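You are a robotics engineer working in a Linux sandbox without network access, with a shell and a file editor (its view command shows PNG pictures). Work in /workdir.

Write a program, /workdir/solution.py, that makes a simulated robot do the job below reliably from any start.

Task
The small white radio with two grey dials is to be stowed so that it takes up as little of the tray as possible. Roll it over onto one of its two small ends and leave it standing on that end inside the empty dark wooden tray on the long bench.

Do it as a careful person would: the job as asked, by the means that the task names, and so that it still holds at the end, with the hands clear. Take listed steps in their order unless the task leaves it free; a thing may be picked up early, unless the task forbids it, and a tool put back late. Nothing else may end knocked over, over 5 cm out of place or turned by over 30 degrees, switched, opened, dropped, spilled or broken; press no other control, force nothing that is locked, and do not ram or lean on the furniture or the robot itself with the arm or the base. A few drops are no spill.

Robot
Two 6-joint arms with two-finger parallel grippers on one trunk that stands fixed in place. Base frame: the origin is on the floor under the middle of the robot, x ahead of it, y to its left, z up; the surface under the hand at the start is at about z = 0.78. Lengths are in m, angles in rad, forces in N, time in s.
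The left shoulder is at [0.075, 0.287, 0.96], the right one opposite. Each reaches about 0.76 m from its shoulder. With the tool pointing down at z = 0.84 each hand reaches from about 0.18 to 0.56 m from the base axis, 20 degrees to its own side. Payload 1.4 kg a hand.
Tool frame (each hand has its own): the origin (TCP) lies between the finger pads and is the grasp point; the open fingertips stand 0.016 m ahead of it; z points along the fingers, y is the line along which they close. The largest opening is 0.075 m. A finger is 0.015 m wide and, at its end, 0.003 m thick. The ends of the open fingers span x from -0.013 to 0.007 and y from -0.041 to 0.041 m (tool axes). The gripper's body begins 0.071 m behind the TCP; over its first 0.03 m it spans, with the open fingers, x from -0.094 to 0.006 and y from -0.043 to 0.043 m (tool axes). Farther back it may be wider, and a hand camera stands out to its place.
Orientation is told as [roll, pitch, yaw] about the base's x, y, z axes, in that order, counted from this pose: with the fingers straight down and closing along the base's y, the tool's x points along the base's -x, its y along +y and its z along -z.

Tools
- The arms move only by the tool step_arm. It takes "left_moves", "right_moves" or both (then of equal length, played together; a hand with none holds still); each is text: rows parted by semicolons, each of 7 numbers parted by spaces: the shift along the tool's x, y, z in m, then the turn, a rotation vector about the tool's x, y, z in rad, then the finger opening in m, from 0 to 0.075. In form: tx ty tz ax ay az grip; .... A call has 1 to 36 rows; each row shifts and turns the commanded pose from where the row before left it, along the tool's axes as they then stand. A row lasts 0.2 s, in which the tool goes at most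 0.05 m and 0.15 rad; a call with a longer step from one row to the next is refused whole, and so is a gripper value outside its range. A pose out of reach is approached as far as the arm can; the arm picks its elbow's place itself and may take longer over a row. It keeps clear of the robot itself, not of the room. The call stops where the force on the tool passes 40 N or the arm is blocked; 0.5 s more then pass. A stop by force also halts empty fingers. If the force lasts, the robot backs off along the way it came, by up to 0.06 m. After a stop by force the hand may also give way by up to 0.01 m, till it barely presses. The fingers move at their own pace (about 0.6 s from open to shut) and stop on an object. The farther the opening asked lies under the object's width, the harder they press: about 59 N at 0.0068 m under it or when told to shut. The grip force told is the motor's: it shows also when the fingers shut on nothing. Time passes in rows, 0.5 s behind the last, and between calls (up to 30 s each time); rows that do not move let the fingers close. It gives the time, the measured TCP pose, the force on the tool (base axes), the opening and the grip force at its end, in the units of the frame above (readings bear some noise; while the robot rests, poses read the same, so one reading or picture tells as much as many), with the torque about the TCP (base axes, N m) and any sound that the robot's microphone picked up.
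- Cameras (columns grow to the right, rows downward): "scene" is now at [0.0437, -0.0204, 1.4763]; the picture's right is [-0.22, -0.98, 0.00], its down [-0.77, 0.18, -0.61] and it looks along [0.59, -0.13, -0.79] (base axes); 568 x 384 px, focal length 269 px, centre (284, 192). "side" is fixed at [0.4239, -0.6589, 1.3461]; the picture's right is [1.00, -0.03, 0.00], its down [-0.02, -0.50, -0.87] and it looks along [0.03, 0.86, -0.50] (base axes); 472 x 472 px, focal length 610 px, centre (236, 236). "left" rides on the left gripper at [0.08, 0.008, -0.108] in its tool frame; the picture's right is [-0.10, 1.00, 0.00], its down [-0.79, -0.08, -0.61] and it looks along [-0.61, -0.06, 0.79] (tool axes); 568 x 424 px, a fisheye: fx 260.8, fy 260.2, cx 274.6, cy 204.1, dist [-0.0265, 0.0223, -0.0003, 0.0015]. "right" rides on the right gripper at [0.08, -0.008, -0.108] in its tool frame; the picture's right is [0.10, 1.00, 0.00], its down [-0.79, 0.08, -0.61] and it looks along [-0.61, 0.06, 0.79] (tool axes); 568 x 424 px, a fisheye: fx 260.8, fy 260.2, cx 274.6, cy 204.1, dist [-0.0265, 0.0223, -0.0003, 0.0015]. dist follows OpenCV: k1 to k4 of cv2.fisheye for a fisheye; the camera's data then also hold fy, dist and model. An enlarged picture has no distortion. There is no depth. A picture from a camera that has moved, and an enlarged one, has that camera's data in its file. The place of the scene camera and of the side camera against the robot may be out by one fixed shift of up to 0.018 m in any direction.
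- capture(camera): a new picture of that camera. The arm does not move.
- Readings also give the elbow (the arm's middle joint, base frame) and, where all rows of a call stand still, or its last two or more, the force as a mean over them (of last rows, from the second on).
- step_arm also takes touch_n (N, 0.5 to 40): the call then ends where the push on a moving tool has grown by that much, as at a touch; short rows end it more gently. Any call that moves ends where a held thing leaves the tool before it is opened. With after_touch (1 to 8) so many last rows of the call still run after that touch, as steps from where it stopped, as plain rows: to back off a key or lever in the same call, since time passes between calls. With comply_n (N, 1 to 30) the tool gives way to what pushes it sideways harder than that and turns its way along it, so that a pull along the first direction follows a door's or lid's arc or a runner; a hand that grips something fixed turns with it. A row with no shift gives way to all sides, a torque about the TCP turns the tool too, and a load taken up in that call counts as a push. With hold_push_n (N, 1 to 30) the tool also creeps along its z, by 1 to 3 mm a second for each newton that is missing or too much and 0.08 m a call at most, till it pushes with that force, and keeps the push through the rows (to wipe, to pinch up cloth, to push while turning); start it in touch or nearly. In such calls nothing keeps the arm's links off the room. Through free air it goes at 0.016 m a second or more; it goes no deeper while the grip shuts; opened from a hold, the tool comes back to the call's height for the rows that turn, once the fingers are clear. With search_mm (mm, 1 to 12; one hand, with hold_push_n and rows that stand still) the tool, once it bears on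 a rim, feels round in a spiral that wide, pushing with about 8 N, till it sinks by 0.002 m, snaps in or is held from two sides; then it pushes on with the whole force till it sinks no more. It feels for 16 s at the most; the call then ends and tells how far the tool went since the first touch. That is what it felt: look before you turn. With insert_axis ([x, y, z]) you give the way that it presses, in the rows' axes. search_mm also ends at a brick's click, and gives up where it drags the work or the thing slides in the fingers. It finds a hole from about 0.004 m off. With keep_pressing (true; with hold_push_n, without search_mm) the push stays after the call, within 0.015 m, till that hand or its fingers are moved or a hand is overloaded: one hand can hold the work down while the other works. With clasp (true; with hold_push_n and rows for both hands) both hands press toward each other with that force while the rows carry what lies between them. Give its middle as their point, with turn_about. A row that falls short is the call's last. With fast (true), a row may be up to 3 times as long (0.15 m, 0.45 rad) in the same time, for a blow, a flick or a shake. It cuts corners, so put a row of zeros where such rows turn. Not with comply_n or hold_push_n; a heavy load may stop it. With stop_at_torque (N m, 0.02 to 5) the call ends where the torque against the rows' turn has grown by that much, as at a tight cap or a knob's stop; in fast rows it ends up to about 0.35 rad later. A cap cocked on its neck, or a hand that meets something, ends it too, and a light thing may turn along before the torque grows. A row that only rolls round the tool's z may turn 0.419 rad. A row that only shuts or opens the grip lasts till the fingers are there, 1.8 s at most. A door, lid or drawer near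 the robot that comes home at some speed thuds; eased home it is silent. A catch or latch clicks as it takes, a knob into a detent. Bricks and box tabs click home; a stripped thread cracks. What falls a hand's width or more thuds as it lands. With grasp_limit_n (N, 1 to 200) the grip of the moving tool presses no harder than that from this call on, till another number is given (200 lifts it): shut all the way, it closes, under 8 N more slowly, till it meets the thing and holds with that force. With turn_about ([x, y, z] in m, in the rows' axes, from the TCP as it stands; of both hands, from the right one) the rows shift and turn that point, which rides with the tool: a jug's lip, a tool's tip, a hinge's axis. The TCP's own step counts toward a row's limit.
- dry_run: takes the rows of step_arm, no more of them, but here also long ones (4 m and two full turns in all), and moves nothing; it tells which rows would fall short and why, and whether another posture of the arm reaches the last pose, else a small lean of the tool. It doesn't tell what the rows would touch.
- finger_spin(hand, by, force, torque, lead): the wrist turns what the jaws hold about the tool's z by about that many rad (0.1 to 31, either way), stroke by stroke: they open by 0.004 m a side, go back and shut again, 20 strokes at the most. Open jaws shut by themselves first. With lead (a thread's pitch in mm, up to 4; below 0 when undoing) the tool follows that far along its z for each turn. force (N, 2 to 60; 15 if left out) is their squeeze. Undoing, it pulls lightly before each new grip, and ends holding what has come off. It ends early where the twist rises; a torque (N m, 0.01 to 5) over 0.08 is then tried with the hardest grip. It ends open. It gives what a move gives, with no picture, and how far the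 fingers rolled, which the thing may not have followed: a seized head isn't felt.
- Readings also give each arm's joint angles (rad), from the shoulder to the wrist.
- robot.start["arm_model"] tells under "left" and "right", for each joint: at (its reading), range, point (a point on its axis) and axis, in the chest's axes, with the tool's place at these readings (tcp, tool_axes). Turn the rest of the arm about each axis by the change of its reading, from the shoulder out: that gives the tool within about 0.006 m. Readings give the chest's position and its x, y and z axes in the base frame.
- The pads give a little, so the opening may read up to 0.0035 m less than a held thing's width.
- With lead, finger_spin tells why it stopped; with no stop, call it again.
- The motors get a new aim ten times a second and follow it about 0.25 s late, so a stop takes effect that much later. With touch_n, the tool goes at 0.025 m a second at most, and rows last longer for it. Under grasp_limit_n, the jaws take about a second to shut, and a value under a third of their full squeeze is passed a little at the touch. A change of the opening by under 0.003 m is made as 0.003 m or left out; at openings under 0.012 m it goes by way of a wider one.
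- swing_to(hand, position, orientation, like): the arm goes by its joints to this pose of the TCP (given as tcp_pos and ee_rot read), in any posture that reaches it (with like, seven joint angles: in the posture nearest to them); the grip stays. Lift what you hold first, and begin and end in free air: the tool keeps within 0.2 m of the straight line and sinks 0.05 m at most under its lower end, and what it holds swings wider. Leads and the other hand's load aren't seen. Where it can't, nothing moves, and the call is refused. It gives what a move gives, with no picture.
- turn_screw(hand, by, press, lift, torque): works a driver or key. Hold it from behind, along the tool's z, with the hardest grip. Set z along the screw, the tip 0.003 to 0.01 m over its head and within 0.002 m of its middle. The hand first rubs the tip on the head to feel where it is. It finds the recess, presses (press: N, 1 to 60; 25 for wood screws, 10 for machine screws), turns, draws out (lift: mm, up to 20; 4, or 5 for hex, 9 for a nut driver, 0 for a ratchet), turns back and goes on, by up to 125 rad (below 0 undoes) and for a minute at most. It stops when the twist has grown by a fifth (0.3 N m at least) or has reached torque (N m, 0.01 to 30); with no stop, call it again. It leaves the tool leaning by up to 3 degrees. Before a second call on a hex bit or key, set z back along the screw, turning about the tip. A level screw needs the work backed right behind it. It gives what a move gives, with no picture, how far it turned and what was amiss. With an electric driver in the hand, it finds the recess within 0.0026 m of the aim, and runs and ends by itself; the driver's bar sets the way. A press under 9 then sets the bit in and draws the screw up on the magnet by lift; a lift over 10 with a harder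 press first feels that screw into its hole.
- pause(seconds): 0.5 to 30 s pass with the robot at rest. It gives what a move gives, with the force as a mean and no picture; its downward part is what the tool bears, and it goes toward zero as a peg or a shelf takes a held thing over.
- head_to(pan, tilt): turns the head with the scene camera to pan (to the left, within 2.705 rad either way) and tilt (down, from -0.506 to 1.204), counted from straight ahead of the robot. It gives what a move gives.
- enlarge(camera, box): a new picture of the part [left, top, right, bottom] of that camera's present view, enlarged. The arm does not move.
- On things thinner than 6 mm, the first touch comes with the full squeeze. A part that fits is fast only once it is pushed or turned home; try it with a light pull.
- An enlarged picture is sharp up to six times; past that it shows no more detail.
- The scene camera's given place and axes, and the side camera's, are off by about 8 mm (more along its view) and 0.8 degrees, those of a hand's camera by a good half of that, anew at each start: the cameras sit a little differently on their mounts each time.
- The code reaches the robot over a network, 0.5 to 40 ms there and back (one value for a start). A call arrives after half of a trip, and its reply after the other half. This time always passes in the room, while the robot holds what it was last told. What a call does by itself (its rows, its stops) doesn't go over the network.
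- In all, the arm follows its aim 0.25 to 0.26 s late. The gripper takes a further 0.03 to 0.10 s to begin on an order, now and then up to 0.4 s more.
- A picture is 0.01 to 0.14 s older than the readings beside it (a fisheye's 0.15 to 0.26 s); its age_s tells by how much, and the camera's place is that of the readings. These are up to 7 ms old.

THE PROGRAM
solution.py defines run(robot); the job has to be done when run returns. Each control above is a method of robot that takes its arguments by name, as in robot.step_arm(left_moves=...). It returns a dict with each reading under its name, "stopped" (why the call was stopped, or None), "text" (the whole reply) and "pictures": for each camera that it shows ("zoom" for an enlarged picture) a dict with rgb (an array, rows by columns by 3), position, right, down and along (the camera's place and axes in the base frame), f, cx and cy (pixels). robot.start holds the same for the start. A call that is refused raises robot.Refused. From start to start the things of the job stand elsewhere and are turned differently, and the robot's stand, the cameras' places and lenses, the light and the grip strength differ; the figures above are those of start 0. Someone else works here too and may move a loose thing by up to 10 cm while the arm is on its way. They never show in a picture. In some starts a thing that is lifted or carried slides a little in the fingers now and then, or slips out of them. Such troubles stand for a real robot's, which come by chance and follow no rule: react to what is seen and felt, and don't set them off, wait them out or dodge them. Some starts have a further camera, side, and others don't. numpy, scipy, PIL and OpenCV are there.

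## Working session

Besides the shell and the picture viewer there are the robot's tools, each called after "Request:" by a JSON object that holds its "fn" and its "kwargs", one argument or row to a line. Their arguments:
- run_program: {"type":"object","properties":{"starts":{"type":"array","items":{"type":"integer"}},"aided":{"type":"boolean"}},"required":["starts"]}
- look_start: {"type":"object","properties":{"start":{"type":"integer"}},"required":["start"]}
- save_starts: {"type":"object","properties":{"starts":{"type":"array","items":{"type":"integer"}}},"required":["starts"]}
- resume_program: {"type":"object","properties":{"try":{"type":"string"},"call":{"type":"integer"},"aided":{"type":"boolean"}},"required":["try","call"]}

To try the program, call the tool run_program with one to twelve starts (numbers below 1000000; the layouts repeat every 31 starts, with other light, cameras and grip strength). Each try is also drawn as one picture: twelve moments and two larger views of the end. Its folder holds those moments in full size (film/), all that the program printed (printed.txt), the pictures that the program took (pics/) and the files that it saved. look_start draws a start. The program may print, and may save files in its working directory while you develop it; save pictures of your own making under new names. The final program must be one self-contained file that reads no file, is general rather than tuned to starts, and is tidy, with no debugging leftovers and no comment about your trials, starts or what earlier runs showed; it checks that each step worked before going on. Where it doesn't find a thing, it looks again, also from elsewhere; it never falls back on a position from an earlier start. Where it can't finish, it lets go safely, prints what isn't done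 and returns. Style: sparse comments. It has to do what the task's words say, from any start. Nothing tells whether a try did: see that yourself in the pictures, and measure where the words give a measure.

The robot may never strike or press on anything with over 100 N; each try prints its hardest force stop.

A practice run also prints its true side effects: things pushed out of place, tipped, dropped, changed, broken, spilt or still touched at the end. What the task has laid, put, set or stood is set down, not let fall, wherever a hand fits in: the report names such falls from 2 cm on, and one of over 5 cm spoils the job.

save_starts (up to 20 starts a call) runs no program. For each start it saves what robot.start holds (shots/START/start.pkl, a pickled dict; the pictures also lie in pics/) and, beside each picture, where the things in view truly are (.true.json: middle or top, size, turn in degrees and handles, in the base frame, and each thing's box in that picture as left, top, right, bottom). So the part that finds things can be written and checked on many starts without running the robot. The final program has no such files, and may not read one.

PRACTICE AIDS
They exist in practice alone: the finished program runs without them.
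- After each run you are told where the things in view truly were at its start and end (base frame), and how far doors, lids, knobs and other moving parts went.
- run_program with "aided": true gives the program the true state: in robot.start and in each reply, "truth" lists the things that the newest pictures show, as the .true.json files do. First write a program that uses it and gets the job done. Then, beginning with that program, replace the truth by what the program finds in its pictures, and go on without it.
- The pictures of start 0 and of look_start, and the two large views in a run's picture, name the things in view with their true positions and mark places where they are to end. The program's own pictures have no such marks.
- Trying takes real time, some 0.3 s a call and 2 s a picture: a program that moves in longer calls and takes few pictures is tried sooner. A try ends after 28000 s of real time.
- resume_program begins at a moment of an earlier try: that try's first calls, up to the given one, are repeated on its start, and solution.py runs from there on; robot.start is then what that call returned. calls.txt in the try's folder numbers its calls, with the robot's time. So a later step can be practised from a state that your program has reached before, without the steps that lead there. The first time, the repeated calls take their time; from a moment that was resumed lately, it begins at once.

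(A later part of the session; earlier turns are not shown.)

```bash
cd /workdir && cat src/d1_cam.py src/d2_find.py
```

```text
# ---------------------------------------------------------------- seeing

def ramp(values, low, high):
    return np.clip((values - low) / (high - low), 0, 1)


def materials(rgb):
    """How much each pixel looks like each material; the bench's wood sets white balance and exposure."""
    logs = np.log(rgb + 3)
    red, green, blue = logs.transpose(2, 0, 1)
    bench = (red - blue > 0.6) & (red - green < 0.46 * (red - blue)) & (green > np.log(60))
    usual = np.log(WOOD)
    red, green, blue = (logs - (np.median(logs[bench], axis=0) - usual if bench.sum() > 500 else 0)).transpose(2, 0, 1)
    warmth, light = red - blue, green - usual[1]
    redness = (red - green) / np.maximum(warmth, 0.2)
    neutral = ramp(warmth, 0.55, 0.35)
    pale = neutral * ramp(light, -0.7, -0.3)
    tray = ramp(warmth, 0.15, 0.35) * ramp(redness, 0.44, 0.52) * ramp(light, -0.2, -0.5) * ramp(light, -2.6, -2.1)
    return {"light": light, "neutral": neutral, "pale": pale, "white": neutral * ramp(light, -0.1, 0.25),
            "wood": (1 - neutral) * ramp(redness, 0.54, 0.46), "tray": tray}


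class View:
    """A picture with its camera. Each cover gives the distance of points from a thing that hides others."""

    def __init__(self, picture, *covers):
        self.pose = pose(Rotation.from_matrix(np.column_stack(
            [picture["right"], picture["down"], picture["along"]])).as_matrix(), picture["position"])
        self.eye = self.pose[:3, 3]
        self.focal = np.array([picture["f"], picture.get("fy", picture["f"])])
        self.centre = np.array([picture["cx"], picture["cy"]]) - 0.5
        self.fisheye = picture["dist"] if picture.get("model") == "fisheye" else None
        self.rgb = cv2.GaussianBlur(picture["rgb"].astype(np.float32), (0, 0), 0.8)
        self.size = np.array(self.rgb.shape[1::-1])
        self.maps = materials(self.rgb)
        self.covers = list(covers)

    def project(self, points):
        rays = local(self.pose, points)
        across = np.maximum(np.linalg.norm(rays[..., :2], axis=-1, keepdims=True), 1e-9)
        theta = np.minimum(np.arctan2(across, rays[..., 2:]), 1.5)
        if self.fisheye is None:
            spread = np.tan(theta)
        else:
            spread = theta * np.polyval([*self.fisheye[::-1], 1], theta ** 2)
        return self.centre + self.focal * rays[..., :2] / across * spread

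    def in_frame(self, pixels):
        return ((pixels > 2) & (pixels < self.size - 3)).all(-1)

    def in_sight(self, points, *covers):
        rays = points[:, None] + np.linspace(0.004, 0.2, 50)[:, None] * unit(self.eye - points)[:, None]
        before_eye = (self.eye - rays) @ self.pose[:3, 2] < 0
        seen = self.in_frame(self.project(points))
        for distance in (*self.covers, *covers):
            seen &= ~((distance(rays) < -0.001) & before_eye).any(-1)
        return seen

    def sample(self, image, pixels):
        flat = pixels.reshape(-1, 2).T[::-1]
        return ndimage.map_coordinates(image, flat, order=1).reshape(pixels.shape[:-1])

    def likeness(self, material, points):
        return self.sample(self.maps[material], self.project(points))


def radio_cover(radio, margin=0.0):
    return lambda points: radio_distance(local(radio, points)) - margin


def tray_cover(tray, margin=0.003):
    return lambda points: wall_distance(tray, points) - margin


def rounded_box(shape):
    grid = np.array([p for p in itertools.product(range(6), repeat=3) if sum(p) == 5], float)
    octant = shape.half - shape.radius + shape.radius * unit(np.sin(grid * np.pi / 10))
    return np.vstack([octant * signs for signs in itertools.product((-1, 1), repeat=3)])


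def dial(top):
    angles = np.linspace(0, 2 * np.pi, 24, endpoint=False)
    ring = top + DIAL_RADIUS * np.column_stack([np.cos(angles), np.sin(angles), 0 * angles])
    return np.vstack([ring, ring - (top[2] - RADIO.half[2]) * UP])


# A model is a list of convex parts; `brightness` tells if a part is lighter or darker than what is around it.
Part = namedtuple("Part", "points material brightness samples")
RADIO_MODEL = [Part(rounded_box(RADIO), "pale", 1, 100), *(Part(dial(top), "neutral", -1, 24) for top in DIAL_TOPS)]
TRAY_MODEL = [Part(rounded_box(TRAY), "tray", 0, 160)]

# Per part, `seen` is the share of its outline that is in sight and `found` the share that lies on an edge.
Sighting = namedtuple("Sighting", "pose seen found")


def outline(part, thing, eye):
    """Points on a part's outline as seen from the eye, and the outward normals there (base frame)."""
    points = transform(thing, part.points)
    rays = points - eye
    sight = unit(unit(rays).mean(0))
    flat = rays @ turn_between(UP, sight)
    hull = cv2.convexHull((flat[:, :2] / np.maximum(flat[:, 2:], 1e-3)).astype(np.float32), returnPoints=False)
    loop = points[np.append(hull, hull[0])]
    lengths = np.cumsum([0, *np.linalg.norm(np.diff(unit(loop - eye), axis=0), axis=1)])
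    places = (np.arange(part.samples) + 0.5) / part.samples * lengths[-1]
    rim = np.column_stack([np.interp(places, lengths, column) for column in loop.T])
    segment = np.searchsorted(lengths, places)
    normals = unit(np.cross(loop[segment] - loop[segment - 1], rim - eye))
    return rim, normals * np.sign(((rim - points.mean(0)) * normals).sum(-1))[:, None]


def search(view, model, poses, offsets, band):
    """Each pose, shifted to where the main part's outline matches best, with its score; the best first."""
    part = model[0]._replace(samples=48)
    found = []
    for thing in poses:
        rim, normals = outline(part, thing, view.eye)
        inner = view.likeness(part.material, rim - band * normals + offsets[:, None])
        outer = view.likeness(part.material, rim + band * normals + offsets[:, None])
        core = view.likeness(part.material, (rim[::3] + rim.mean(0)) / 2 + offsets[:, None])
        scores = (inner * (1 - 0.7 * outer)).mean(-1) * (0.7 + 0.3 * core.mean(-1))
        found.append((scores.max(), shifted(thing, offsets[np.argmax(scores)])))
    return sorted(found, key=lambda match: -match[0])


def edges(view, part, rim, normals, reach):
    """Look along each normal for the part's edge. Gives direction, distance (px), strength and px per m."""
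    pixels = view.project(rim)
    stretch = (view.project(rim + 0.001 * normals) - pixels) / 0.001
    directions, scale = unit(stretch), np.median(np.linalg.norm(stretch, axis=-1))
    span = int(max(3, reach * scale))
    steps = np.arange(-span - 4, span + 5)
    lines = pixels[:, None] + steps[:, None] * directions[:, None]

    def either_side(material):
        values = ndimage.uniform_filter1d(view.sample(view.maps[material], lines), 3, axis=1)
        return values[:, 1:-7], values[:, 7:-1]

    inner_light, outer_light = either_side("light")
    inside, outside = either_side(part.material)
    contrast = ramp(part.brightness * (inner_light - outer_light), 0.1, 0.35)
    outside = np.maximum(1 - outside, contrast)
    colours = np.stack([view.sample(channel, lines) for channel in view.rgb.transpose(2, 0, 1)], axis=-1)
    slope = np.linalg.norm(np.gradient(colours, axis=1), axis=-1)
    before, middle, after = slope[:, 3:-5], slope[:, 4:-4], slope[:, 5:-3]
    peaks = (middle >= before) & (middle > after)
    strength = inside * outside * peaks * middle / (middle + 3) * view.in_frame(lines[:, 4:-4])
    best = np.arange(len(rim)), np.argmax(strength * (1 - 0.4 * (steps[4:-4] / span) ** 2), axis=1)
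    fraction = 0.5 * (after - before)[best] / np.maximum((2 * middle - before - after)[best], 1e-6)
    distance = steps[4:-4][best[1]] + np.clip(fraction, -0.5, 0.5)
    return directions, distance, ramp(strength[best], 0.1, 0.5), scale


def fit(view, model, guess, spread, start=None, reach=0.012):
    """Fit a pose to the edges in a view. `spread` says how far it may shift and turn along its own axes."""
    thing = guess if start is None else start
    prior = np.diag(1 / np.array(spread) ** 2)
    nudges = np.array([pose(turn(n[3:]), n[:3]) for n in np.eye(6) * 1e-4])
    for reach in np.geomspace(reach, 0.002, 8):
        own = [radio_cover(thing)] if model is RADIO_MODEL else []
        seen, found, terms = np.zeros(len(model)), np.zeros(len(model)), []
        for index, part in enumerate(model):
            rim, normals = outline(part, thing, view.eye)
            visible = view.in_sight(rim, *own)
            if visible.sum() < 4:
                continue
            rim, normals = rim[visible], normals[visible]
            directions, distance, strength, scale = edges(view, part, rim, normals, reach)
            moved = view.project(transform(thing @ nudges, local(thing, rim))) - view.project(rim)
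            terms.append(((moved * directions).sum(-1).T / 1e-4, distance, strength,
                          np.full(len(rim), max(1.0, 0.3 * reach * scale))))
            seen[index] = visible.mean()
            found[index] = np.sum(strength * (np.abs(distance) < max(1.5, 0.0012 * scale))) / part.samples
        if not terms:
            break
        rows, misses, weights, tolerances = map(np.concatenate, zip(*terms))
        away, step = np.concatenate(difference(guess, thing)), np.zeros(6)
        for _ in range(5):
            trust = weights / (1 + ((misses - rows @ step) / tolerances) ** 2) / (2 * tolerances) ** 2
            step = np.linalg.solve(rows.T * trust @ rows + prior, rows.T * trust @ misses - prior @ away)
        thing = thing @ pose(turn(step[3:]), step[:3])
    return Sighting(thing, seen, found)


def seeds(view, material, height, size, count):
    """Places over the bench where a patch of that size stands out in that material."""
    grid = np.stack(np.meshgrid(np.arange(0.1, 0.9, 0.01), np.arange(-0.7, 0.7, 0.01), height), axis=-1)[:, :, 0]
    amount = view.likeness(material, grid)
    contrast = ndimage.gaussian_filter(amount, size * 25) - ndimage.gaussian_filter(amount, size * 75)
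    peaks = (contrast == ndimage.maximum_filter(contrast, 7)) & (contrast > 0.1)
    return grid[peaks][np.argsort(-contrast[peaks])[:count]]


def spun(thing, step):
    return [pose(turn(yaw * UP) @ thing[:3, :3], thing[:3, 3]) for yaw in np.radians(np.arange(0, 180, step))]


def resting_spread(thing, shift, tilt, yaw):
    return [shift] * 3 + [yaw if axis == top_axis(thing)[0] else tilt for axis in range(3)]


def tray_candidates(view):
    places = seeds(view, "tray", BENCH + TRAY.half[2], 0.25, 4)
    poses = [thing for place in places for thing in spun(pose(None, place), 7.5)]
    return search(view, TRAY_MODEL, poses, lattice(0.08, 0.01), 0.012)


def refine_tray(view, guess):
    """The best fit near the guess, trying both ways round for the long side."""
    fits = []
    for yaw in (0, np.pi / 2):
        thing = search(view, TRAY_MODEL, [guess @ pose(turn(yaw * UP))], lattice(0.02, 0.005), 0.008)[0][1]
        fits.append(fit(view, TRAY_MODEL, thing, resting_spread(thing, 0.02, 0.012, 0.1), reach=0.016))
    return max(fits, key=lambda sighting: sighting.found[0])


def resting_radios(place):
    """The radio upright, on a face and on an end."""
    return [pose(turn_between(axis, UP), [place[0], place[1], BENCH + half])
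            for axis, half in zip(np.eye(3), RADIO.half)]


def radio_candidates(view):
    """The best match for each white patch of about the radio's size."""
    matches = []
    for place in seeds(view, "white", BENCH + 0.05, 0.08, 8):
        poses = [thing for resting in resting_radios(place) for thing in spun(resting, 15)]
        matches.append(search(view, RADIO_MODEL, poses, lattice(0.048, 0.008), 0.007)[0])
    return sorted(matches, key=lambda match: -match[0])


def conviction(sighting):
    """How well body and dials bear a sighting out."""
    return sighting.found[0] + 0.25 * np.sum(sighting.found[1:] - 0.4 * sighting.seen[1:])


def refine_radio(view, guess):
    """The best fit near the guess, over all ways in which the radio can lie."""
    fits = []
    for resting in resting_radios(guess[:3, 3]):
        body = search(view, RADIO_MODEL, spun(resting, 7.5), lattice(0.036, 0.006), 0.005)[0][1]
        spread = resting_spread(body, 0.02, 0.015, 0.15)
        body = fit(view, RADIO_MODEL[:1], body, spread).pose
        for flip in (np.eye(3), *(turn(np.pi * axis) for axis in np.eye(3))):
            fits.append(fit(view, RADIO_MODEL, levelled(body) @ pose(flip), spread, reach=0.004))
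    return max(fits, key=conviction)


def hand_distance(points, width):
    """Roughly the distance of points, given in the tool frame, from the fingers and the gripper's body."""
    x, y, depth = points[..., 0], np.abs(points[..., 1]) - width / 2, 0.017 - points[..., 2]
    fingers = np.max([-y, y - 0.005 - 0.36 * depth, x - 0.009, -x - 0.014 - depth, -depth, depth - 0.09], axis=0)
    body = np.max([0.083 - depth, x - 0.01, np.abs(points[..., 1]) - 0.055], axis=0)
    return np.minimum(fingers, body)
```

```bash
cd /workdir && cat src/f_survey.py src/g_job.py dev/logwrap.py dev/rep.py dev/data.py dev/viz.py
```

```text
# ---------------------------------------------------------------- surveying

HEAD_POSES = [(0.0, 0.98), (-0.5, 0.9), (0.5, 0.9), (0.0, 1.2), (0.0, 0.7)]


def enlarged(robot, camera, view, centre, size):
    half = view.focal[0] * size / np.linalg.norm(centre - view.eye) * np.array([1.4, 1.0])
    half = np.minimum(half, view.size / 2 - 1)
    middle = np.clip(view.project(centre), half, view.size - half)
    box = [int(value) for value in (*(middle - half), *(middle + half))]
    return View(robot.enlarge(camera=camera, box=box)["pictures"]["zoom"], *view.covers)


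def find_tray(view):
    fits = [refine_tray(view, guess) for _, guess in tray_candidates(view)[:3]]
    best = max(fits, key=lambda sighting: sighting.found[0], default=None)
    return best.pose if best and best.found[0] > 0.5 else None


def find_radio(robot, camera, view):
    for _, guess in radio_candidates(view)[:4]:
        sighting = refine_radio(enlarged(robot, camera, view, guess[:3, 3], 0.14), guess)
        if conviction(sighting) > 0.7:
            return sighting.pose
    return None


def clutter_map(view, tray, radio):
    """A function that tells for low points whether something other than tray or radio lies under them."""
    bare = view.maps["wood"].copy()
    for model, thing in ((TRAY_MODEL, tray), (RADIO_MODEL, radio)):
        for part in model:
            rim, normals = outline(part, thing, view.eye)
            cv2.fillConvexPoly(bare, view.project(rim + 0.015 * normals).astype(np.int32), 1.0)
    bare = cv2.blur(bare, (5, 5))

    def clutter(points):
        feet = points * [1, 1, 0] + (tray[2, 3] - TRAY.half[2]) * UP
        return (1 - view.sample(bare, view.project(feet))) * ramp(points[..., 2] - BENCH, 0.1, 0.05)

    return clutter


def viewpoints(robot, hands):
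    for turned_out in (0.55, 1.0):
        for hand in hands.values():
            if turned_out != 0.55:
                hand.park(turned_out=turned_out)
        for pan, tilt in HEAD_POSES:
            robot.head_to(pan=pan, tilt=tilt)
            yield "scene", View(robot.capture(camera="scene")["pictures"]["scene"])
    for hand in hands.values():
        hand.park(turned_out=0.0)
        yield hand.side, hand.look()
        hand.park()


def survey(robot, hands):
    """Find tray and radio, from one viewpoint after another."""
    tray = None
    for camera, view in viewpoints(robot, hands):
        seen = find_tray(view)
        tray = tray if seen is None else seen
        if tray is None:
            continue
        view.covers.append(tray_cover(tray))
        radio = find_radio(robot, camera, view)
        if radio is None:
            continue
        # The tray stands on the bench, which shows by how much the camera's height is out.
        lift = (BENCH + TRAY.half[2] - tray[2, 3]) * UP
        room = Room(levelled(shifted(tray, lift)), shifted(radio, lift), clutter_map(view, tray, radio))
        resting = levelled(room.radio)
        drop = underside(resting) - room.floor(resting[:3, 3])
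        if abs(drop) < 0.02 and gap(resting, room.radio)[1] < 0.1:
            room.radio = shifted(resting, -drop * UP)
        return room
    raise Setback("the tray is not to be seen" if tray is None else "the radio is not to be seen")


def stands_in(tray, radio, lean=0.1, height=0.005):
    """Whether the radio is upright on one end, on the tray's floor and within its walls."""
    relative = np.linalg.inv(tray) @ radio
    return (abs(relative[2, 0]) > np.cos(lean)
            and abs(underside(relative) + TRAY.half[2] - TRAY_FLOOR) < height
            and inside_tray(tray, transform(radio, RADIO_CORNERS)).min() > RADIO.radius - 0.005)


# ---------------------------------------------------------------- handling

class Transfer:
    """Takes the radio and sets it down as planned.

    The arm's readings are off by an amount that depends on its posture: `bias` leads from the room's frame
    to the frame of the readings, as last seen by the hand's camera."""

    def __init__(self, hand, room, plan):
        self.hand, self.room, self.plan = hand, room, plan
        self.grip, self.goal = plan.grip, plan.goal
        self.bias = np.eye(4)
        self.into_tray = inside_tray(room.tray, plan.goal[:3, 3]) > 0

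    def carry_out(self):
        self.approach()
        self.take()
        if self.into_tray:
            self.stand_in_tray()
        else:
            self.carry()
            self.touch_down()
        self.room.radio = self.goal

    def approach(self):
        hand, grasp = self.hand, self.room.radio @ self.grip
        hand.move(self.room.route(hand.arm, hand.target, lookout(grasp)))
        self.sight_radio(0.045)
        for distance, stride in ((STANDOFF, 0.02), (0.04, 0.015), (0.0, 0.01)):
            hand.go(self.bias @ backed_off(grasp, distance), stride)
            hand.settle()
            if gap(hand.tool, hand.target)[0] > 0.015:
                raise Setback("something is in the hand's way")
            self.sight_radio(0.015)

    def sight_radio(self, tolerance):
        """Update the bias from the radio on the bench, unless it has been moved."""
        radio = self.room.radio
        expected = self.bias @ radio
        view = self.hand.look(tray_cover(self.bias @ self.room.tray))
        if view.in_sight(outline(RADIO_MODEL[0], expected, view.eye)[0]).mean() < 0.3:
            return
        offsets = lattice(tolerance, tolerance / 7, np.linspace(-0.5, 0.5, 5) * tolerance)
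        start = search(view, RADIO_MODEL, [expected], offsets, 0.005)[0][1]
        sighting = fit(view, RADIO_MODEL, radio, resting_spread(radio, 0.02, 0.035, 0.035), start)
        if sighting.found[0] < 0.45 * sighting.seen[0] or gap(expected, sighting.pose)[0] > tolerance:
            raise Setback("the radio is no longer where it was")
        self.bias = sighting.pose @ np.linalg.inv(radio)

    def take(self):
        hand, grasp = self.hand, self.room.radio @ self.grip
        hand.fingers(0.0)
        if abs(hand.width - 2 * RADIO.half @ np.abs(self.grip[:3, 1])) > 0.006:
            raise Setback("the fingers did not close on the radio's sides")
        hand.go(shifted(hand.target, 0.006 * UP), 0.002, load=RADIO_WEIGHT)
        hand.go(self.bias @ raised(grasp, self.grip))
        hand.settle()
        self.sight_grip(hand.look())
        self.bias = pose(None, (self.bias @ grasp - grasp)[:3, 3] * [1, 1, 0])

    def sight_grip(self, view):
        """Update the grip from where the radio now sits between the fingers."""
        tool = self.hand.tool
        if not self.hand.holding:
            raise Setback("the radio has slipped out of the fingers")
        held = tool @ np.linalg.inv(self.grip)
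        closing = np.abs(self.grip[:3, 1]) > 0.7
        spread = [*np.where(closing, 0.004, 0.02), *np.where(closing, 0.08, 0.02)]
        sighting = fit(view, RADIO_MODEL, held, spread)
        if sighting.found[0] < 0.8 * sighting.seen[0]:
            pivoted = [tool @ pose(turn([0, swing, 0])) @ np.linalg.inv(self.grip) for swing in np.arange(-0.8, 0.9, 0.1)]
            slides = lattice(0.036, 0.004) @ tool[:3, [0, 2, 1]].T
            for _, start in search(view, RADIO_MODEL, pivoted, slides, 0.003)[:4]:
                other = fit(view, RADIO_MODEL, start, spread)
                sighting = other if other.found[0] > sighting.found[0] + 0.1 else sighting
        if sighting.found[0] > 0.35:
            self.grip = np.linalg.inv(sighting.pose) @ tool

    def carry(self):
        """Lift the radio above the tray's rim and bring it over its goal, rolling it on the way."""
        hand = self.hand
        if raised(hand.target, self.grip)[2, 3] > hand.target[2, 3] + 0.02:
            hand.go(raised(hand.target, self.grip), load=RADIO_WEIGHT)
        over = raised(self.bias @ self.goal @ self.grip, self.grip)
        hand.move(raised(hand.arm.path(hand.target, over, 0.03, 0.11), self.grip))

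    def sight_tray(self):
        """Look at grip and tray and update the bias. Tells whether the goal can stay as it is."""
        hand, room = self.hand, self.room
        view = hand.look()
        self.sight_grip(view)
        view.covers.append(radio_cover(hand.tool @ np.linalg.inv(self.grip), 0.003))
        expected = self.bias @ room.tray
        sighting = None
        for extent in (0.04, 0.13):
            start = search(view, TRAY_MODEL, [expected], lattice(extent, 0.007, (-0.015, 0, 0.015)), 0.008)[0][1]
            other = fit(view, TRAY_MODEL, start, resting_spread(start, 0.03, 0.08, 0.1), reach=0.02)
            if other.found[0] > max(0.25, 0.75 * other.seen[0]):
                sighting = other
                break
        if sighting is None:
            raise Setback("the tray is not to be seen under the hand")
        moved = np.linalg.norm((sighting.pose - expected)[:2, 3]) > 0.04
        if moved:
            room.tray = levelled(pose(sighting.pose[:3, :3], [*sighting.pose[:2, 3], room.tray[2, 3]]))
        self.bias = sighting.pose @ np.linalg.inv(room.tray)
        if not moved and place_ease(hand.arm, room, self.goal, self.grip) > 0:
            return True
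        end = np.sign(self.goal[2, 0])
        plan = best_goal(hand.side, hand.arm, room, self.grip, *standing_goals(room, end))
        if plan is None:
            raise Setback("the radio cannot be stood in the tray with this grip")
        self.goal = plan.goal
        return False

    def stand_in_tray(self):
        hand = self.hand
        for _ in range(5):
            self.carry()
            if not self.sight_tray():
                continue
            hand.go(shifted(self.bias @ self.goal @ self.grip, 0.02 * UP))
            hand.settle()
            if not self.sight_tray():
                continue
            self.touch_down()
            if self.sight_tray() and stands_in(self.bias @ self.room.tray, hand.tool @ np.linalg.inv(self.grip)):
                return
        raise Setback("the radio would not come to stand upright in the tray")

    def touch_down(self):
        """Lower the radio to its goal and let the surface take its weight."""
        hand = self.hand
        hand.go(self.bias @ self.goal @ self.grip, 0.005)
        self.unload()

    def unload(self):
        hand, held = self.hand, np.linalg.inv(self.grip)
        hand.move(np.array([hand.target] * 5), load=0.0)
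        for _ in range(2):
            hand.go(shifted(hand.target, (underside(hand.tool @ held) - underside(hand.target @ held)) * UP), 0.004)

    def put_back(self):
        """Lay the radio down where it was taken from."""
        grasp = self.room.radio @ self.plan.grip
        pivoted = grasp @ np.linalg.inv(self.grip)
        self.goal = shifted(pivoted, (underside(self.room.radio) - underside(pivoted)) * UP)
        self.bias = np.eye(4)
        self.carry()
        self.touch_down()

    def withdraw(self):
        hand = self.hand
        hand.load = 0.0
        hand.fingers(OPEN)
        hand.go_toward(backed_off(hand.target), 0.01)
        hand.go_toward(shifted(hand.target, 0.03 * UP))
        hand.park(self.room)


def attempt(*steps):
    """Run the steps in turn; tells whether all of them worked."""
    try:
        for step in steps:
            step()
    except Setback as setback:
        print(f"Setback: {setback}.")
        return False
    return True


def run(robot):
    hands = {side: Hand(robot, side) for side in ("left", "right")}
    arms = {side: hand.arm for side, hand in hands.items()}
    try:
        for hand in hands.values():
            hand.park()
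        for transfers_left in range(8, -1, -1):
            room = survey(robot, hands)
            if stands_in(room.tray, room.radio):
                print("Done: the radio stands on its end inside the tray.")
                return
            if not transfers_left:
                raise Setback("too many attempts have failed")
            plan = choose_plan(arms, room)
            transfer = Transfer(hands[plan.side], room, plan)
            if not attempt(transfer.carry_out) and transfer.hand.holding:
                attempt(transfer.put_back)
            attempt(transfer.withdraw) or attempt(transfer.withdraw)
    except (Setback, robot.Refused) as reason:
        print(f"Not done: the radio is not standing in the tray, because {reason}.")


# ---- development wrapper
import pickle as _pickle, traceback as _tb
class _Log:
    def __init__(self, robot):
        self._r = robot; self.start = robot.start; self.Refused = robot.Refused; self.log = []; self.n = 0; self.last = robot.start
    def __getattr__(self, name):
        f = getattr(self._r, name)
        def call(**kw):
            r = f(**kw); self.n += 1
            e = {k: v for k, v in r.items() if k != 'pictures'}
            e['pictures'] = {c: {a: b for a, b in p.items() if a != 'rgb'} for c, p in r.get('pictures', {}).items()}
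            self.log.append((self.n, name, kw, e)); self.last = r
            return r
        return call
    def mark(self, tag, **kw): self.log.append((self.n, 'mark', tag, kw))
def _wrap(cls, name):
    f = getattr(cls, name)
    def g(self, *a, **k):
        LOG.mark(name, side=self.hand.side, grip=self.grip, goal=self.goal, bias=self.bias, room_radio=self.room.radio, room_tray=self.room.tray, target=self.hand.target, ease=self.plan.ease)
        try: return f(self, *a, **k)
        except Setback as e: LOG.mark('setback', why=str(e)); raise
        finally: LOG.mark('/' + name, grip=self.grip, goal=self.goal, bias=self.bias)
    setattr(cls, name, g)
for _n in [n for n in vars(Transfer) if not n.startswith('_') and n != 'carry_out' and callable(getattr(Transfer, n))]: _wrap(Transfer, _n)
_fit = fit
def fit(view, model, *a, **k):
    s = _fit(view, model, *a, **k)
    if view.fisheye is not None: LOG.mark('fit', model='radio' if model is RADIO_MODEL else 'tray', sighting=tuple(s))
    return s
_survey = survey
def survey(*a):
    LOG.mark('survey'); r = _survey(*a); LOG.mark('/survey', room_radio=r.radio, room_tray=r.tray); return r
_run = run
def run(robot):
    global LOG
    LOG = _Log(robot)
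    try: _run(LOG)
    finally:
        s = {k: v for k, v in robot.start.items() if k != 'pictures'}
        s['pictures'] = {c: {a: b for a, b in p.items() if a != 'rgb'} for c, p in robot.start.get('pictures', {}).items()}
        _pickle.dump((s, LOG.log), open('log.pkl', 'wb'))
from sag import *
r3=lambda a:np.round(a,3).tolist()
def report(run,full=False):
    s,L=load(run);side=None;last=s;grip=None;print('==',run);R0=None
    for n,name,kw,e in L:
        if name!='mark':
            if 'left_tcp_pos' in e: last=e
            if e.get('stopped'): print('  ',n,'STOP',e['stopped'][:70],'width',e[side+'_gripper_width'])
            if name=='capture' and side and kw['camera']==side:
                R=true_radio(e);t=thing(e,'battery radio');T=toolof(last,side)
                if t and full: print('      ',n,'true radio',t['centre'],'tilt',t['tilt'],'foot',t['foot_top_z'][0],'in tool',r3(S.local(T,np.array(t['centre']))),'w',last[side+'_gripper_width'])
            if name=='capture' and kw['camera']=='scene':
                t=thing(e,'battery radio');tr=thing(e,'wooden desk tray')
                if t: print('  ',n,'true radio',t['centre'],'yaw',t['yaw'],'tilt',t['tilt'],'tray',tr and tr['centre'][:2])
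            continue
        if kw=='/survey': print('  ',n,'survey radio',r3(e['room_radio'][:3,3]),'up',np.round(e['room_radio'][2,:3],2),'tray',r3(e['room_tray'][:2,3]))
        elif kw=='approach':
            side=e['side'];g=e['grip'];G=e['room_radio']@g;P=e['goal']@g
            print('  ',n,'plan',side,'lean',round(np.degrees(np.arccos(-G[2,2]))),'off',r3(g[0,3]),'ease',round(e['ease'],2),'goal',r3(e['goal'][:3,3]),'cam up',P[2,0]>0)
        elif kw=='setback': print('  ',n,'SETBACK',e['why'][:60])
        elif kw=='fit' and full: print('      ',n,'fit',e['model'],np.round(e['sighting'][1],2),np.round(e['sighting'][2],2),r3(e['sighting'][0][:3,3]))
        elif kw in('/sight_grip',) and full: print('      ',n,'grip',r3(np.linalg.inv(e['grip'])[:3,3]),'lean',round(np.degrees(np.arcsin(abs(e['grip'][0,2])))))
        elif kw in('/sight_tray','/sight_radio') and full: print('      ',n,kw,'bias rot',np.round(np.degrees(Rot.from_matrix(e['bias'][:3,:3]).as_rotvec()),1),'goal',r3(e['goal'][:3,3]))
        elif kw in('take','carry','touch_down','put_back','withdraw') and full: print('    ',n,kw,'t',last['time_s'],'off',r3(S.gap(e['target'],toolof(last,side))))
if __name__=='__main__':
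    for r in sys.argv[1:]:
        if r!='-f': report(r,'-f' in sys.argv)
from sag import *
import cv2,os
def frames(run):
    """pictures of a logged run with tag, tool pose and truth"""
    s,L=load(run);files=sorted(f for f in glob.glob(f'/workdir/runs/{run}/pics/*.png') if not os.path.basename(f).startswith('000'))
    k=0;tag=None;info={};last=s;out=[]
    for n,name,kw,e in L:
        if name=='mark': tag=kw;info.update(e);continue
        if 'left_tcp_pos' in e: last=e
        for c,p in e['pictures'].items():
            p=dict(p);p['rgb']=cv2.imread(files[k])[...,::-1].copy();k+=1
            tr=thing(e,'wooden desk tray');side=info.get('side')
            out.append(dict(run=run,n=n,tag=tag,cam=kw.get('camera'),pic=p,radio=true_radio(e),radio_t=thing(e,'battery radio'),tray=tr and tpose(tr),side=side,grip=info.get('grip'),tool=side and toolof(last,side),reply=last,start=s))
    return out
from data import *
from mont import mont
def draw(v,model,T,im=None,color=(0,255,0),text=None):
    if im is None: im=np.clip(v.rgb,0,255).astype(np.uint8).copy()
    for part in model:
        rim,n=S.outline(part,T,v.eye);ok=v.in_sight(rim,*([S.radio_cover(T)] if model is S.RADIO_MODEL else []))
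        for p in v.project(rim[ok]): cv2.circle(im,(int(p[0]*16),int(p[1]*16)),16,color,-1,cv2.LINE_AA,4)
    if text: cv2.putText(im,text,(4,18),0,.55,(255,255,0),2)
    return im
def err(A,B):
    """position error mm, and rotation (deg, base axes), allowing for the half-turn symmetry"""
    best=None
    for F in (np.eye(4),S.pose(S.turn(np.pi*S.UP))):
        r=Rot.from_matrix((A@F)[:3,:3]@B[:3,:3].T).as_rotvec()
        if best is None or np.linalg.norm(r)<np.linalg.norm(best): best=r
    return np.round((A-B)[:3,3]*1000,1),np.round(np.degrees(best),1)
```

View /workdir/dev/m5.png

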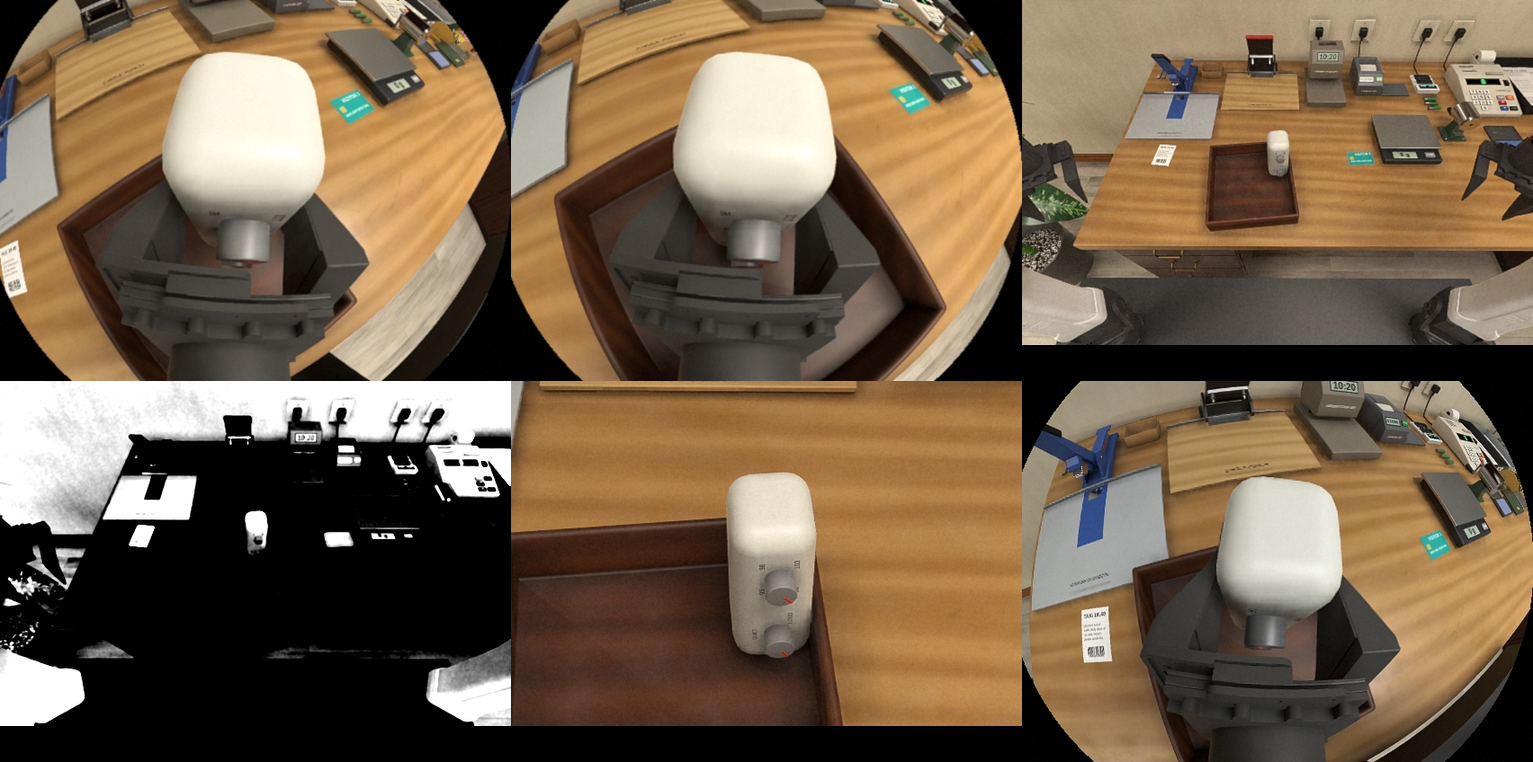

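```bash
cd /workdir && cat dev/sag.py dev/common.py dev/tplan.py dev/t8.py dev/mont.py dev/mkreplay.py; ls runs; ls runs/008_start6; cd dev; python rep.py -f 008_start6
```

```text
from showlog import *
from scipy.spatial.transform import Rotation as Rot
def toolof(e,side): return S.pose(Rot.from_euler('xyz',e[side+'_ee_rot']).as_matrix()@S.TOOL_DOWN,e[side+'_tcp_pos'])
def true_radio(e):
    r=thing(e,'battery radio');a=thing(e,'battery radio volume dial');b=thing(e,'battery radio tuning dial')
    if r and r['tilt']==0: return tpose(r)
    if not r or not (a or b): return None
    z=-np.array((a or b)['axis']);z/=np.linalg.norm(z);c=np.array(r['centre'])
    if a and b: x=np.array(b['centre'])-a['centre']
    else:
        d=np.array((a or b)['centre'])-c; d-=z*(d@z); d/=np.linalg.norm(d); sg=-1 if a else 1
        x=S.turn(z*sg*np.arctan2(.003,.033))@d*sg
    x-=z*(x@z);x/=np.linalg.norm(x)
    return S.pose(np.column_stack([x,np.cross(z,x),z]),c)
def torque(arm,q,p):
    M=arm._moves(q)
    return np.array([ (m[:3,:3]@a)@np.cross(p-S.transform(m,pt[None])[0],[0,0,-1.]) for m,a,pt in zip(M,arm.axes,arm.points)])
if __name__=='__main__':
  for run in sys.argv[2:]:
    s,L=load(run);side=sys.argv[1]
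    arm=S.Kinematics(s['arm_model'][side],np.array(s['chest position']));aim=toolof(s,side)
    for n,name,kw,e in L:
        if name=='mark': print('---',kw); continue
        if name=='capture':
            R=true_radio(e)
            if R is not None: 
                G=np.linalg.inv(T)@R; print('    radio in tool',G[:3,3],G[:3,0],G[:3,1],'long',R[:3,0])
        if name=='step_arm' and side+'_moves' in kw:
            for row in kw[side+'_moves'].split(';'):
                v=np.array(row.split(),float);aim=aim@S.pose(S.turn(v[3:6]),v[:3])
            T=toolof(e,side);q=np.array(e[side+'_joint angles'])[arm.MOVING]
            print(n,np.round(q-arm.inverse(aim)[0],3),np.round(torque(arm,q,T[:3,3]+0.015*T[:3,2]),3),np.round(q-arm.inverse(T)[0],3))
            if e['stopped']: break
import sys,pickle,json,glob,types,numpy as np
np.set_printoptions(precision=4,suppress=True,linewidth=200)
def load_src():
    m=types.ModuleType('S'); sys.modules['S']=m
    open('/workdir/dev/built.py','w').write(''.join(open(f).read() for f in sorted(glob.glob('/workdir/src/*.py'))))
    exec(compile(open('/workdir/dev/built.py').read(),'/workdir/dev/built.py','exec'),m.__dict__); return m
S=load_src()
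def start(i): return pickle.load(open(f'/workdir/shots/{i}/start.pkl','rb'))
def truth(i):
    th={}
    for f in glob.glob(f'/workdir/shots/{i}/pics/*.true.json'):
        for t in json.load(open(f))['things']: th[t['name']]=t
    return th
def tpose(t): return S.pose(S.turn(np.radians(t['yaw'])*S.UP),t['centre'])
from common import *
import time
from multiprocessing import Pool
def arms_of(s): return {k:S.Kinematics(s['arm_model'][k],np.array(s['chest position'])) for k in('left','right')}
yaw=lambda R:round(np.degrees(np.arctan2(R[1,0],R[0,0])))
def desc(P,radio):
    G=radio@P.grip;L=P.goal@P.grip
    return f"{P.side[0]} lean {np.degrees(np.arccos(-G[2,2])):3.0f} off {abs(P.grip[0,3]):.2f} ease {P.ease:.2f} score {P.score:.2f} "+(f"above {int(L[2,0]>0)}" if abs(P.goal[2,0])>.9 else f"RELAY to {np.round(P.goal[:2,3],2)} {yaw(P.goal)}")
def case(a):
    i,k=a;rng=np.random.default_rng(i*100+k);s=start(i);t=truth(i);tray=tpose(t['wooden desk tray']);R=tpose(t['battery radio'])
    if k:
        for _ in range(100):
            d=rng.uniform(.04,.1);an=rng.uniform(0,6.28);R2=S.shifted(R,[d*np.cos(an),d*np.sin(an),0])
            if S.inside_tray(tray,S.transform(R2,S.RADIO_SPHERES)).max()<-.035 and R2[0,3]<.65: break
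        R=R2
    room=S.Room(tray,R,lambda p:np.zeros(p.shape[:-1]));t0=time.time()
    try: P=S.choose_plan(arms_of(s),room)
    except S.Setback: P=None
    return i,k,R[:2,3],P,R,time.time()-t0
if __name__=='__main__':
    with Pool(2) as P: res=P.map(case,[(i,k) for i in range(31) for k in range(6)],1)
    for i,k,xy,p,R,t in res:
        d=desc(p,R) if p else 'NONE'
        if not p or p.ease<.5 or 'above 1' not in d: print(i,k,np.round(xy,2),yaw(R),d,round(t,1))
from viz import *
ims=[]
F=frames('008_start6')
for f in F:
    if f['n']==38:
        v=S.View(f['pic']);v.covers.append(S.tray_cover(f['tray']))
        print(S.seeds(v,'white',S.BENCH+.05,.08,8)); print([(round(s,2),np.round(p[:3,3],2)) for s,p in S.radio_candidates(v)])
        ims.append(f['pic']['rgb']);ims.append(np.repeat((v.maps['white']*255).astype(np.uint8)[...,None],3,-1))
    if f['n'] in(39,):
        ims.append(f['pic']['rgb'])
    if f['n'] in(23,27): ims.append(f['pic']['rgb'])
ims+=[f['pic']['rgb'] for f in frames('008_start7') if f['n']==24]
mont(ims,'m5.png',3,.9)
import sys
from PIL import Image
def mont(files,out,cols=3,scale=1.0):
    ims=[Image.open(f).convert('RGB') if isinstance(f,str) else Image.fromarray(f) for f in files]
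    if scale!=1: ims=[i.resize((int(i.width*scale),int(i.height*scale)),Image.LANCZOS) for i in ims]
    w=max(i.width for i in ims);h=max(i.height for i in ims)
    cols=min(cols,len(ims));rows=(len(ims)+cols-1)//cols
    M=Image.new('RGB',(w*cols,h*rows))
    for k,im in enumerate(ims): M.paste(im,((k%cols)*w,(k//cols)*h))
    M.save(out)
if __name__=='__main__':
    mont(sys.argv[4:],sys.argv[1],int(sys.argv[2]),float(sys.argv[3]))
from sag import *
run,side,a,b=sys.argv[1],sys.argv[2],int(sys.argv[3]),int(sys.argv[4]);split=len(sys.argv)>5
s,L=load(run);calls=[]
for n,name,kw,e in L:
    if name=='step_arm' and a<=n<=b:
        rows=kw[side+'_moves'].split(';')
        calls+= [(n,r) for r in rows] if split else [(n,';'.join(rows))]
open('../solution.py','w').write(f'''
def run(robot):
    for n, rows in {calls!r}:
        r = robot.step_arm({side}_moves=rows)
        c = robot.capture(camera="{side}")
        t = [t for t in c['truth'] if t['name'] == 'battery radio']
        print(n, r['time_s'], r['{side}_tcp_pos'], r['{side}_gripper_width'], r['{side}_grip_force'], t and (t[0]['centre'], t[0]['yaw'], t[0]['tilt'], t[0]['foot_top_z'][0]), r['stopped'])
''')
003_start0
004_start0
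005_start0
006_start1
006_start2
007_start0
007_start1
007_start2
007_start3
007_start4
007_start5
008_start6
008_start7
008_start8
009_start8
010_start8
011_start8
012_start6
013_start8
calls.txt
film
film.png
log.pkl
pics
printed.txt
solution.py
== 008_start6
   4 true radio [0.523, -0.153, 0.815] yaw 153.0 tilt 0 tray [0.446, 0.078]
   5 survey radio [0.526, -0.151, 0.815] up [ 0. -0.  1.] tray [0.449, 0.081]
   5 plan right lean 30 off 0.01 ease 0.8 goal [0.479, 0.033, 0.859] cam up True
       7 true radio [0.523, -0.153, 0.815] tilt 0 foot 0.78 in tool [0.014, -0.002, 0.128] w 0.075
       7 fit radio [0.95 1.   1.  ] [0.94 0.96 0.95] [0.529, -0.138, 0.825]
       7 /sight_radio bias rot [-0.5 -3.7  1.9] goal [0.479, 0.033, 0.859]
       10 true radio [0.523, -0.153, 0.815] tilt 0 foot 0.78 in tool [-0.001, -0.015, 0.102] w 0.075
       10 fit radio [0.94 1.   1.  ] [0.94 0.96 0.89] [0.526, -0.146, 0.83]
       10 /sight_radio bias rot [-0.3 -3.4  1.8] goal [0.479, 0.033, 0.859]
       13 true radio [0.523, -0.153, 0.815] tilt 0 foot 0.78 in tool [-0.001, -0.006, 0.06] w 0.075
       13 fit radio [0.95 1.   1.  ] [0.94 0.67 0.74] [0.523, -0.149, 0.826]
       13 /sight_radio bias rot [-0.7 -3.2  1.5] goal [0.479, 0.033, 0.859]
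       16 true radio [0.523, -0.153, 0.815] tilt 0 foot 0.78 in tool [-0.005, -0.003, 0.018] w 0.075
       16 fit radio [0.88 0.58 1.  ] [0.85 0.46 0.71] [0.52, -0.15, 0.821]
       16 /sight_radio bias rot [-0.7 -1.9  1.2] goal [0.479, 0.033, 0.859]
     16 take t 16.2 off [0.003, 0.006]
       21 true radio [0.516, -0.158, 0.899] tilt 2 foot 0.862 in tool [-0.003, -0.007, 0.019] w 0.0598
       21 fit radio [0.9  0.38 1.  ] [0.71 0.36 0.75] [0.514, -0.154, 0.91]
       21 fit radio [0.91 0.   1.  ] [0.71 0.   0.77] [0.515, -0.154, 0.906]
       21 fit radio [1.   0.   0.75] [0.7  0.   0.21] [0.515, -0.155, 0.896]
       21 fit radio [0.9  0.38 1.  ] [0.71 0.36 0.75] [0.514, -0.154, 0.91]
       21 fit radio [1.   0.   0.62] [0.67 0.   0.12] [0.515, -0.154, 0.889]
       21 grip [-0.006, -0.005, 0.008] lean 30
     21 carry t 21.2 off [0.002, 0.003]
       23 true radio [0.482, 0.014, 0.937] tilt 87 foot 0.86 in tool [-0.011, 0.008, 0.031] w 0.0598
       23 fit radio [0.91 0.38 1.  ] [0.77 0.22 0.19] [0.473, 0.032, 0.953]
       23 grip [-0.006, -0.004, 0.008] lean 30
       23 fit tray [0.37] [0.34] [0.455, 0.119, 0.797]
       23 /sight_tray bias rot [ 0.5 -2.2  2.4] goal [0.479, 0.033, 0.859]
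       27 true radio [0.499, 0.054, 0.859] tilt 91 foot 0.784 in tool [-0.013, 0.008, 0.033] w 0.0598
       27 fit radio [0.91 0.42 1.  ] [0.73 0.27 0.18] [0.486, 0.074, 0.877]
       27 grip [-0.006, -0.004, 0.007] lean 29
       27 fit tray [0.46] [0.46] [0.436, 0.096, 0.822]
       27 /sight_tray bias rot [ 2.1 -3.2  2. ] goal [0.479, 0.033, 0.859]
     27 touch_down t 30.9 off [0.008, 0.026]
       32 true radio [0.478, 0.026, 0.86] tilt 91 foot 0.784 in tool [-0.01, 0.01, 0.031] w 0.0598
       32 fit radio [0.91 0.42 1.  ] [0.74 0.33 0.23] [0.467, 0.047, 0.875]
       32 grip [-0.006, -0.004, 0.007] lean 29
       32 fit tray [0.41] [0.41] [0.436, 0.099, 0.823]
       32 /sight_tray bias rot [ 1.2 -2.5  1.5] goal [0.479, 0.033, 0.859]
     32 withdraw t 36.0 off [0.002, 0.013]
   38 true radio [0.514, -0.002, 0.859] yaw -91.0 tilt 90 tray [0.446, 0.077]
   44 true radio [0.514, -0.002, 0.859] yaw -91.0 tilt 90 tray [0.446, 0.077]
   45 survey radio [0.517, 0.001, 0.859] up [1. 0. 0.] tray [0.45, 0.081]
```

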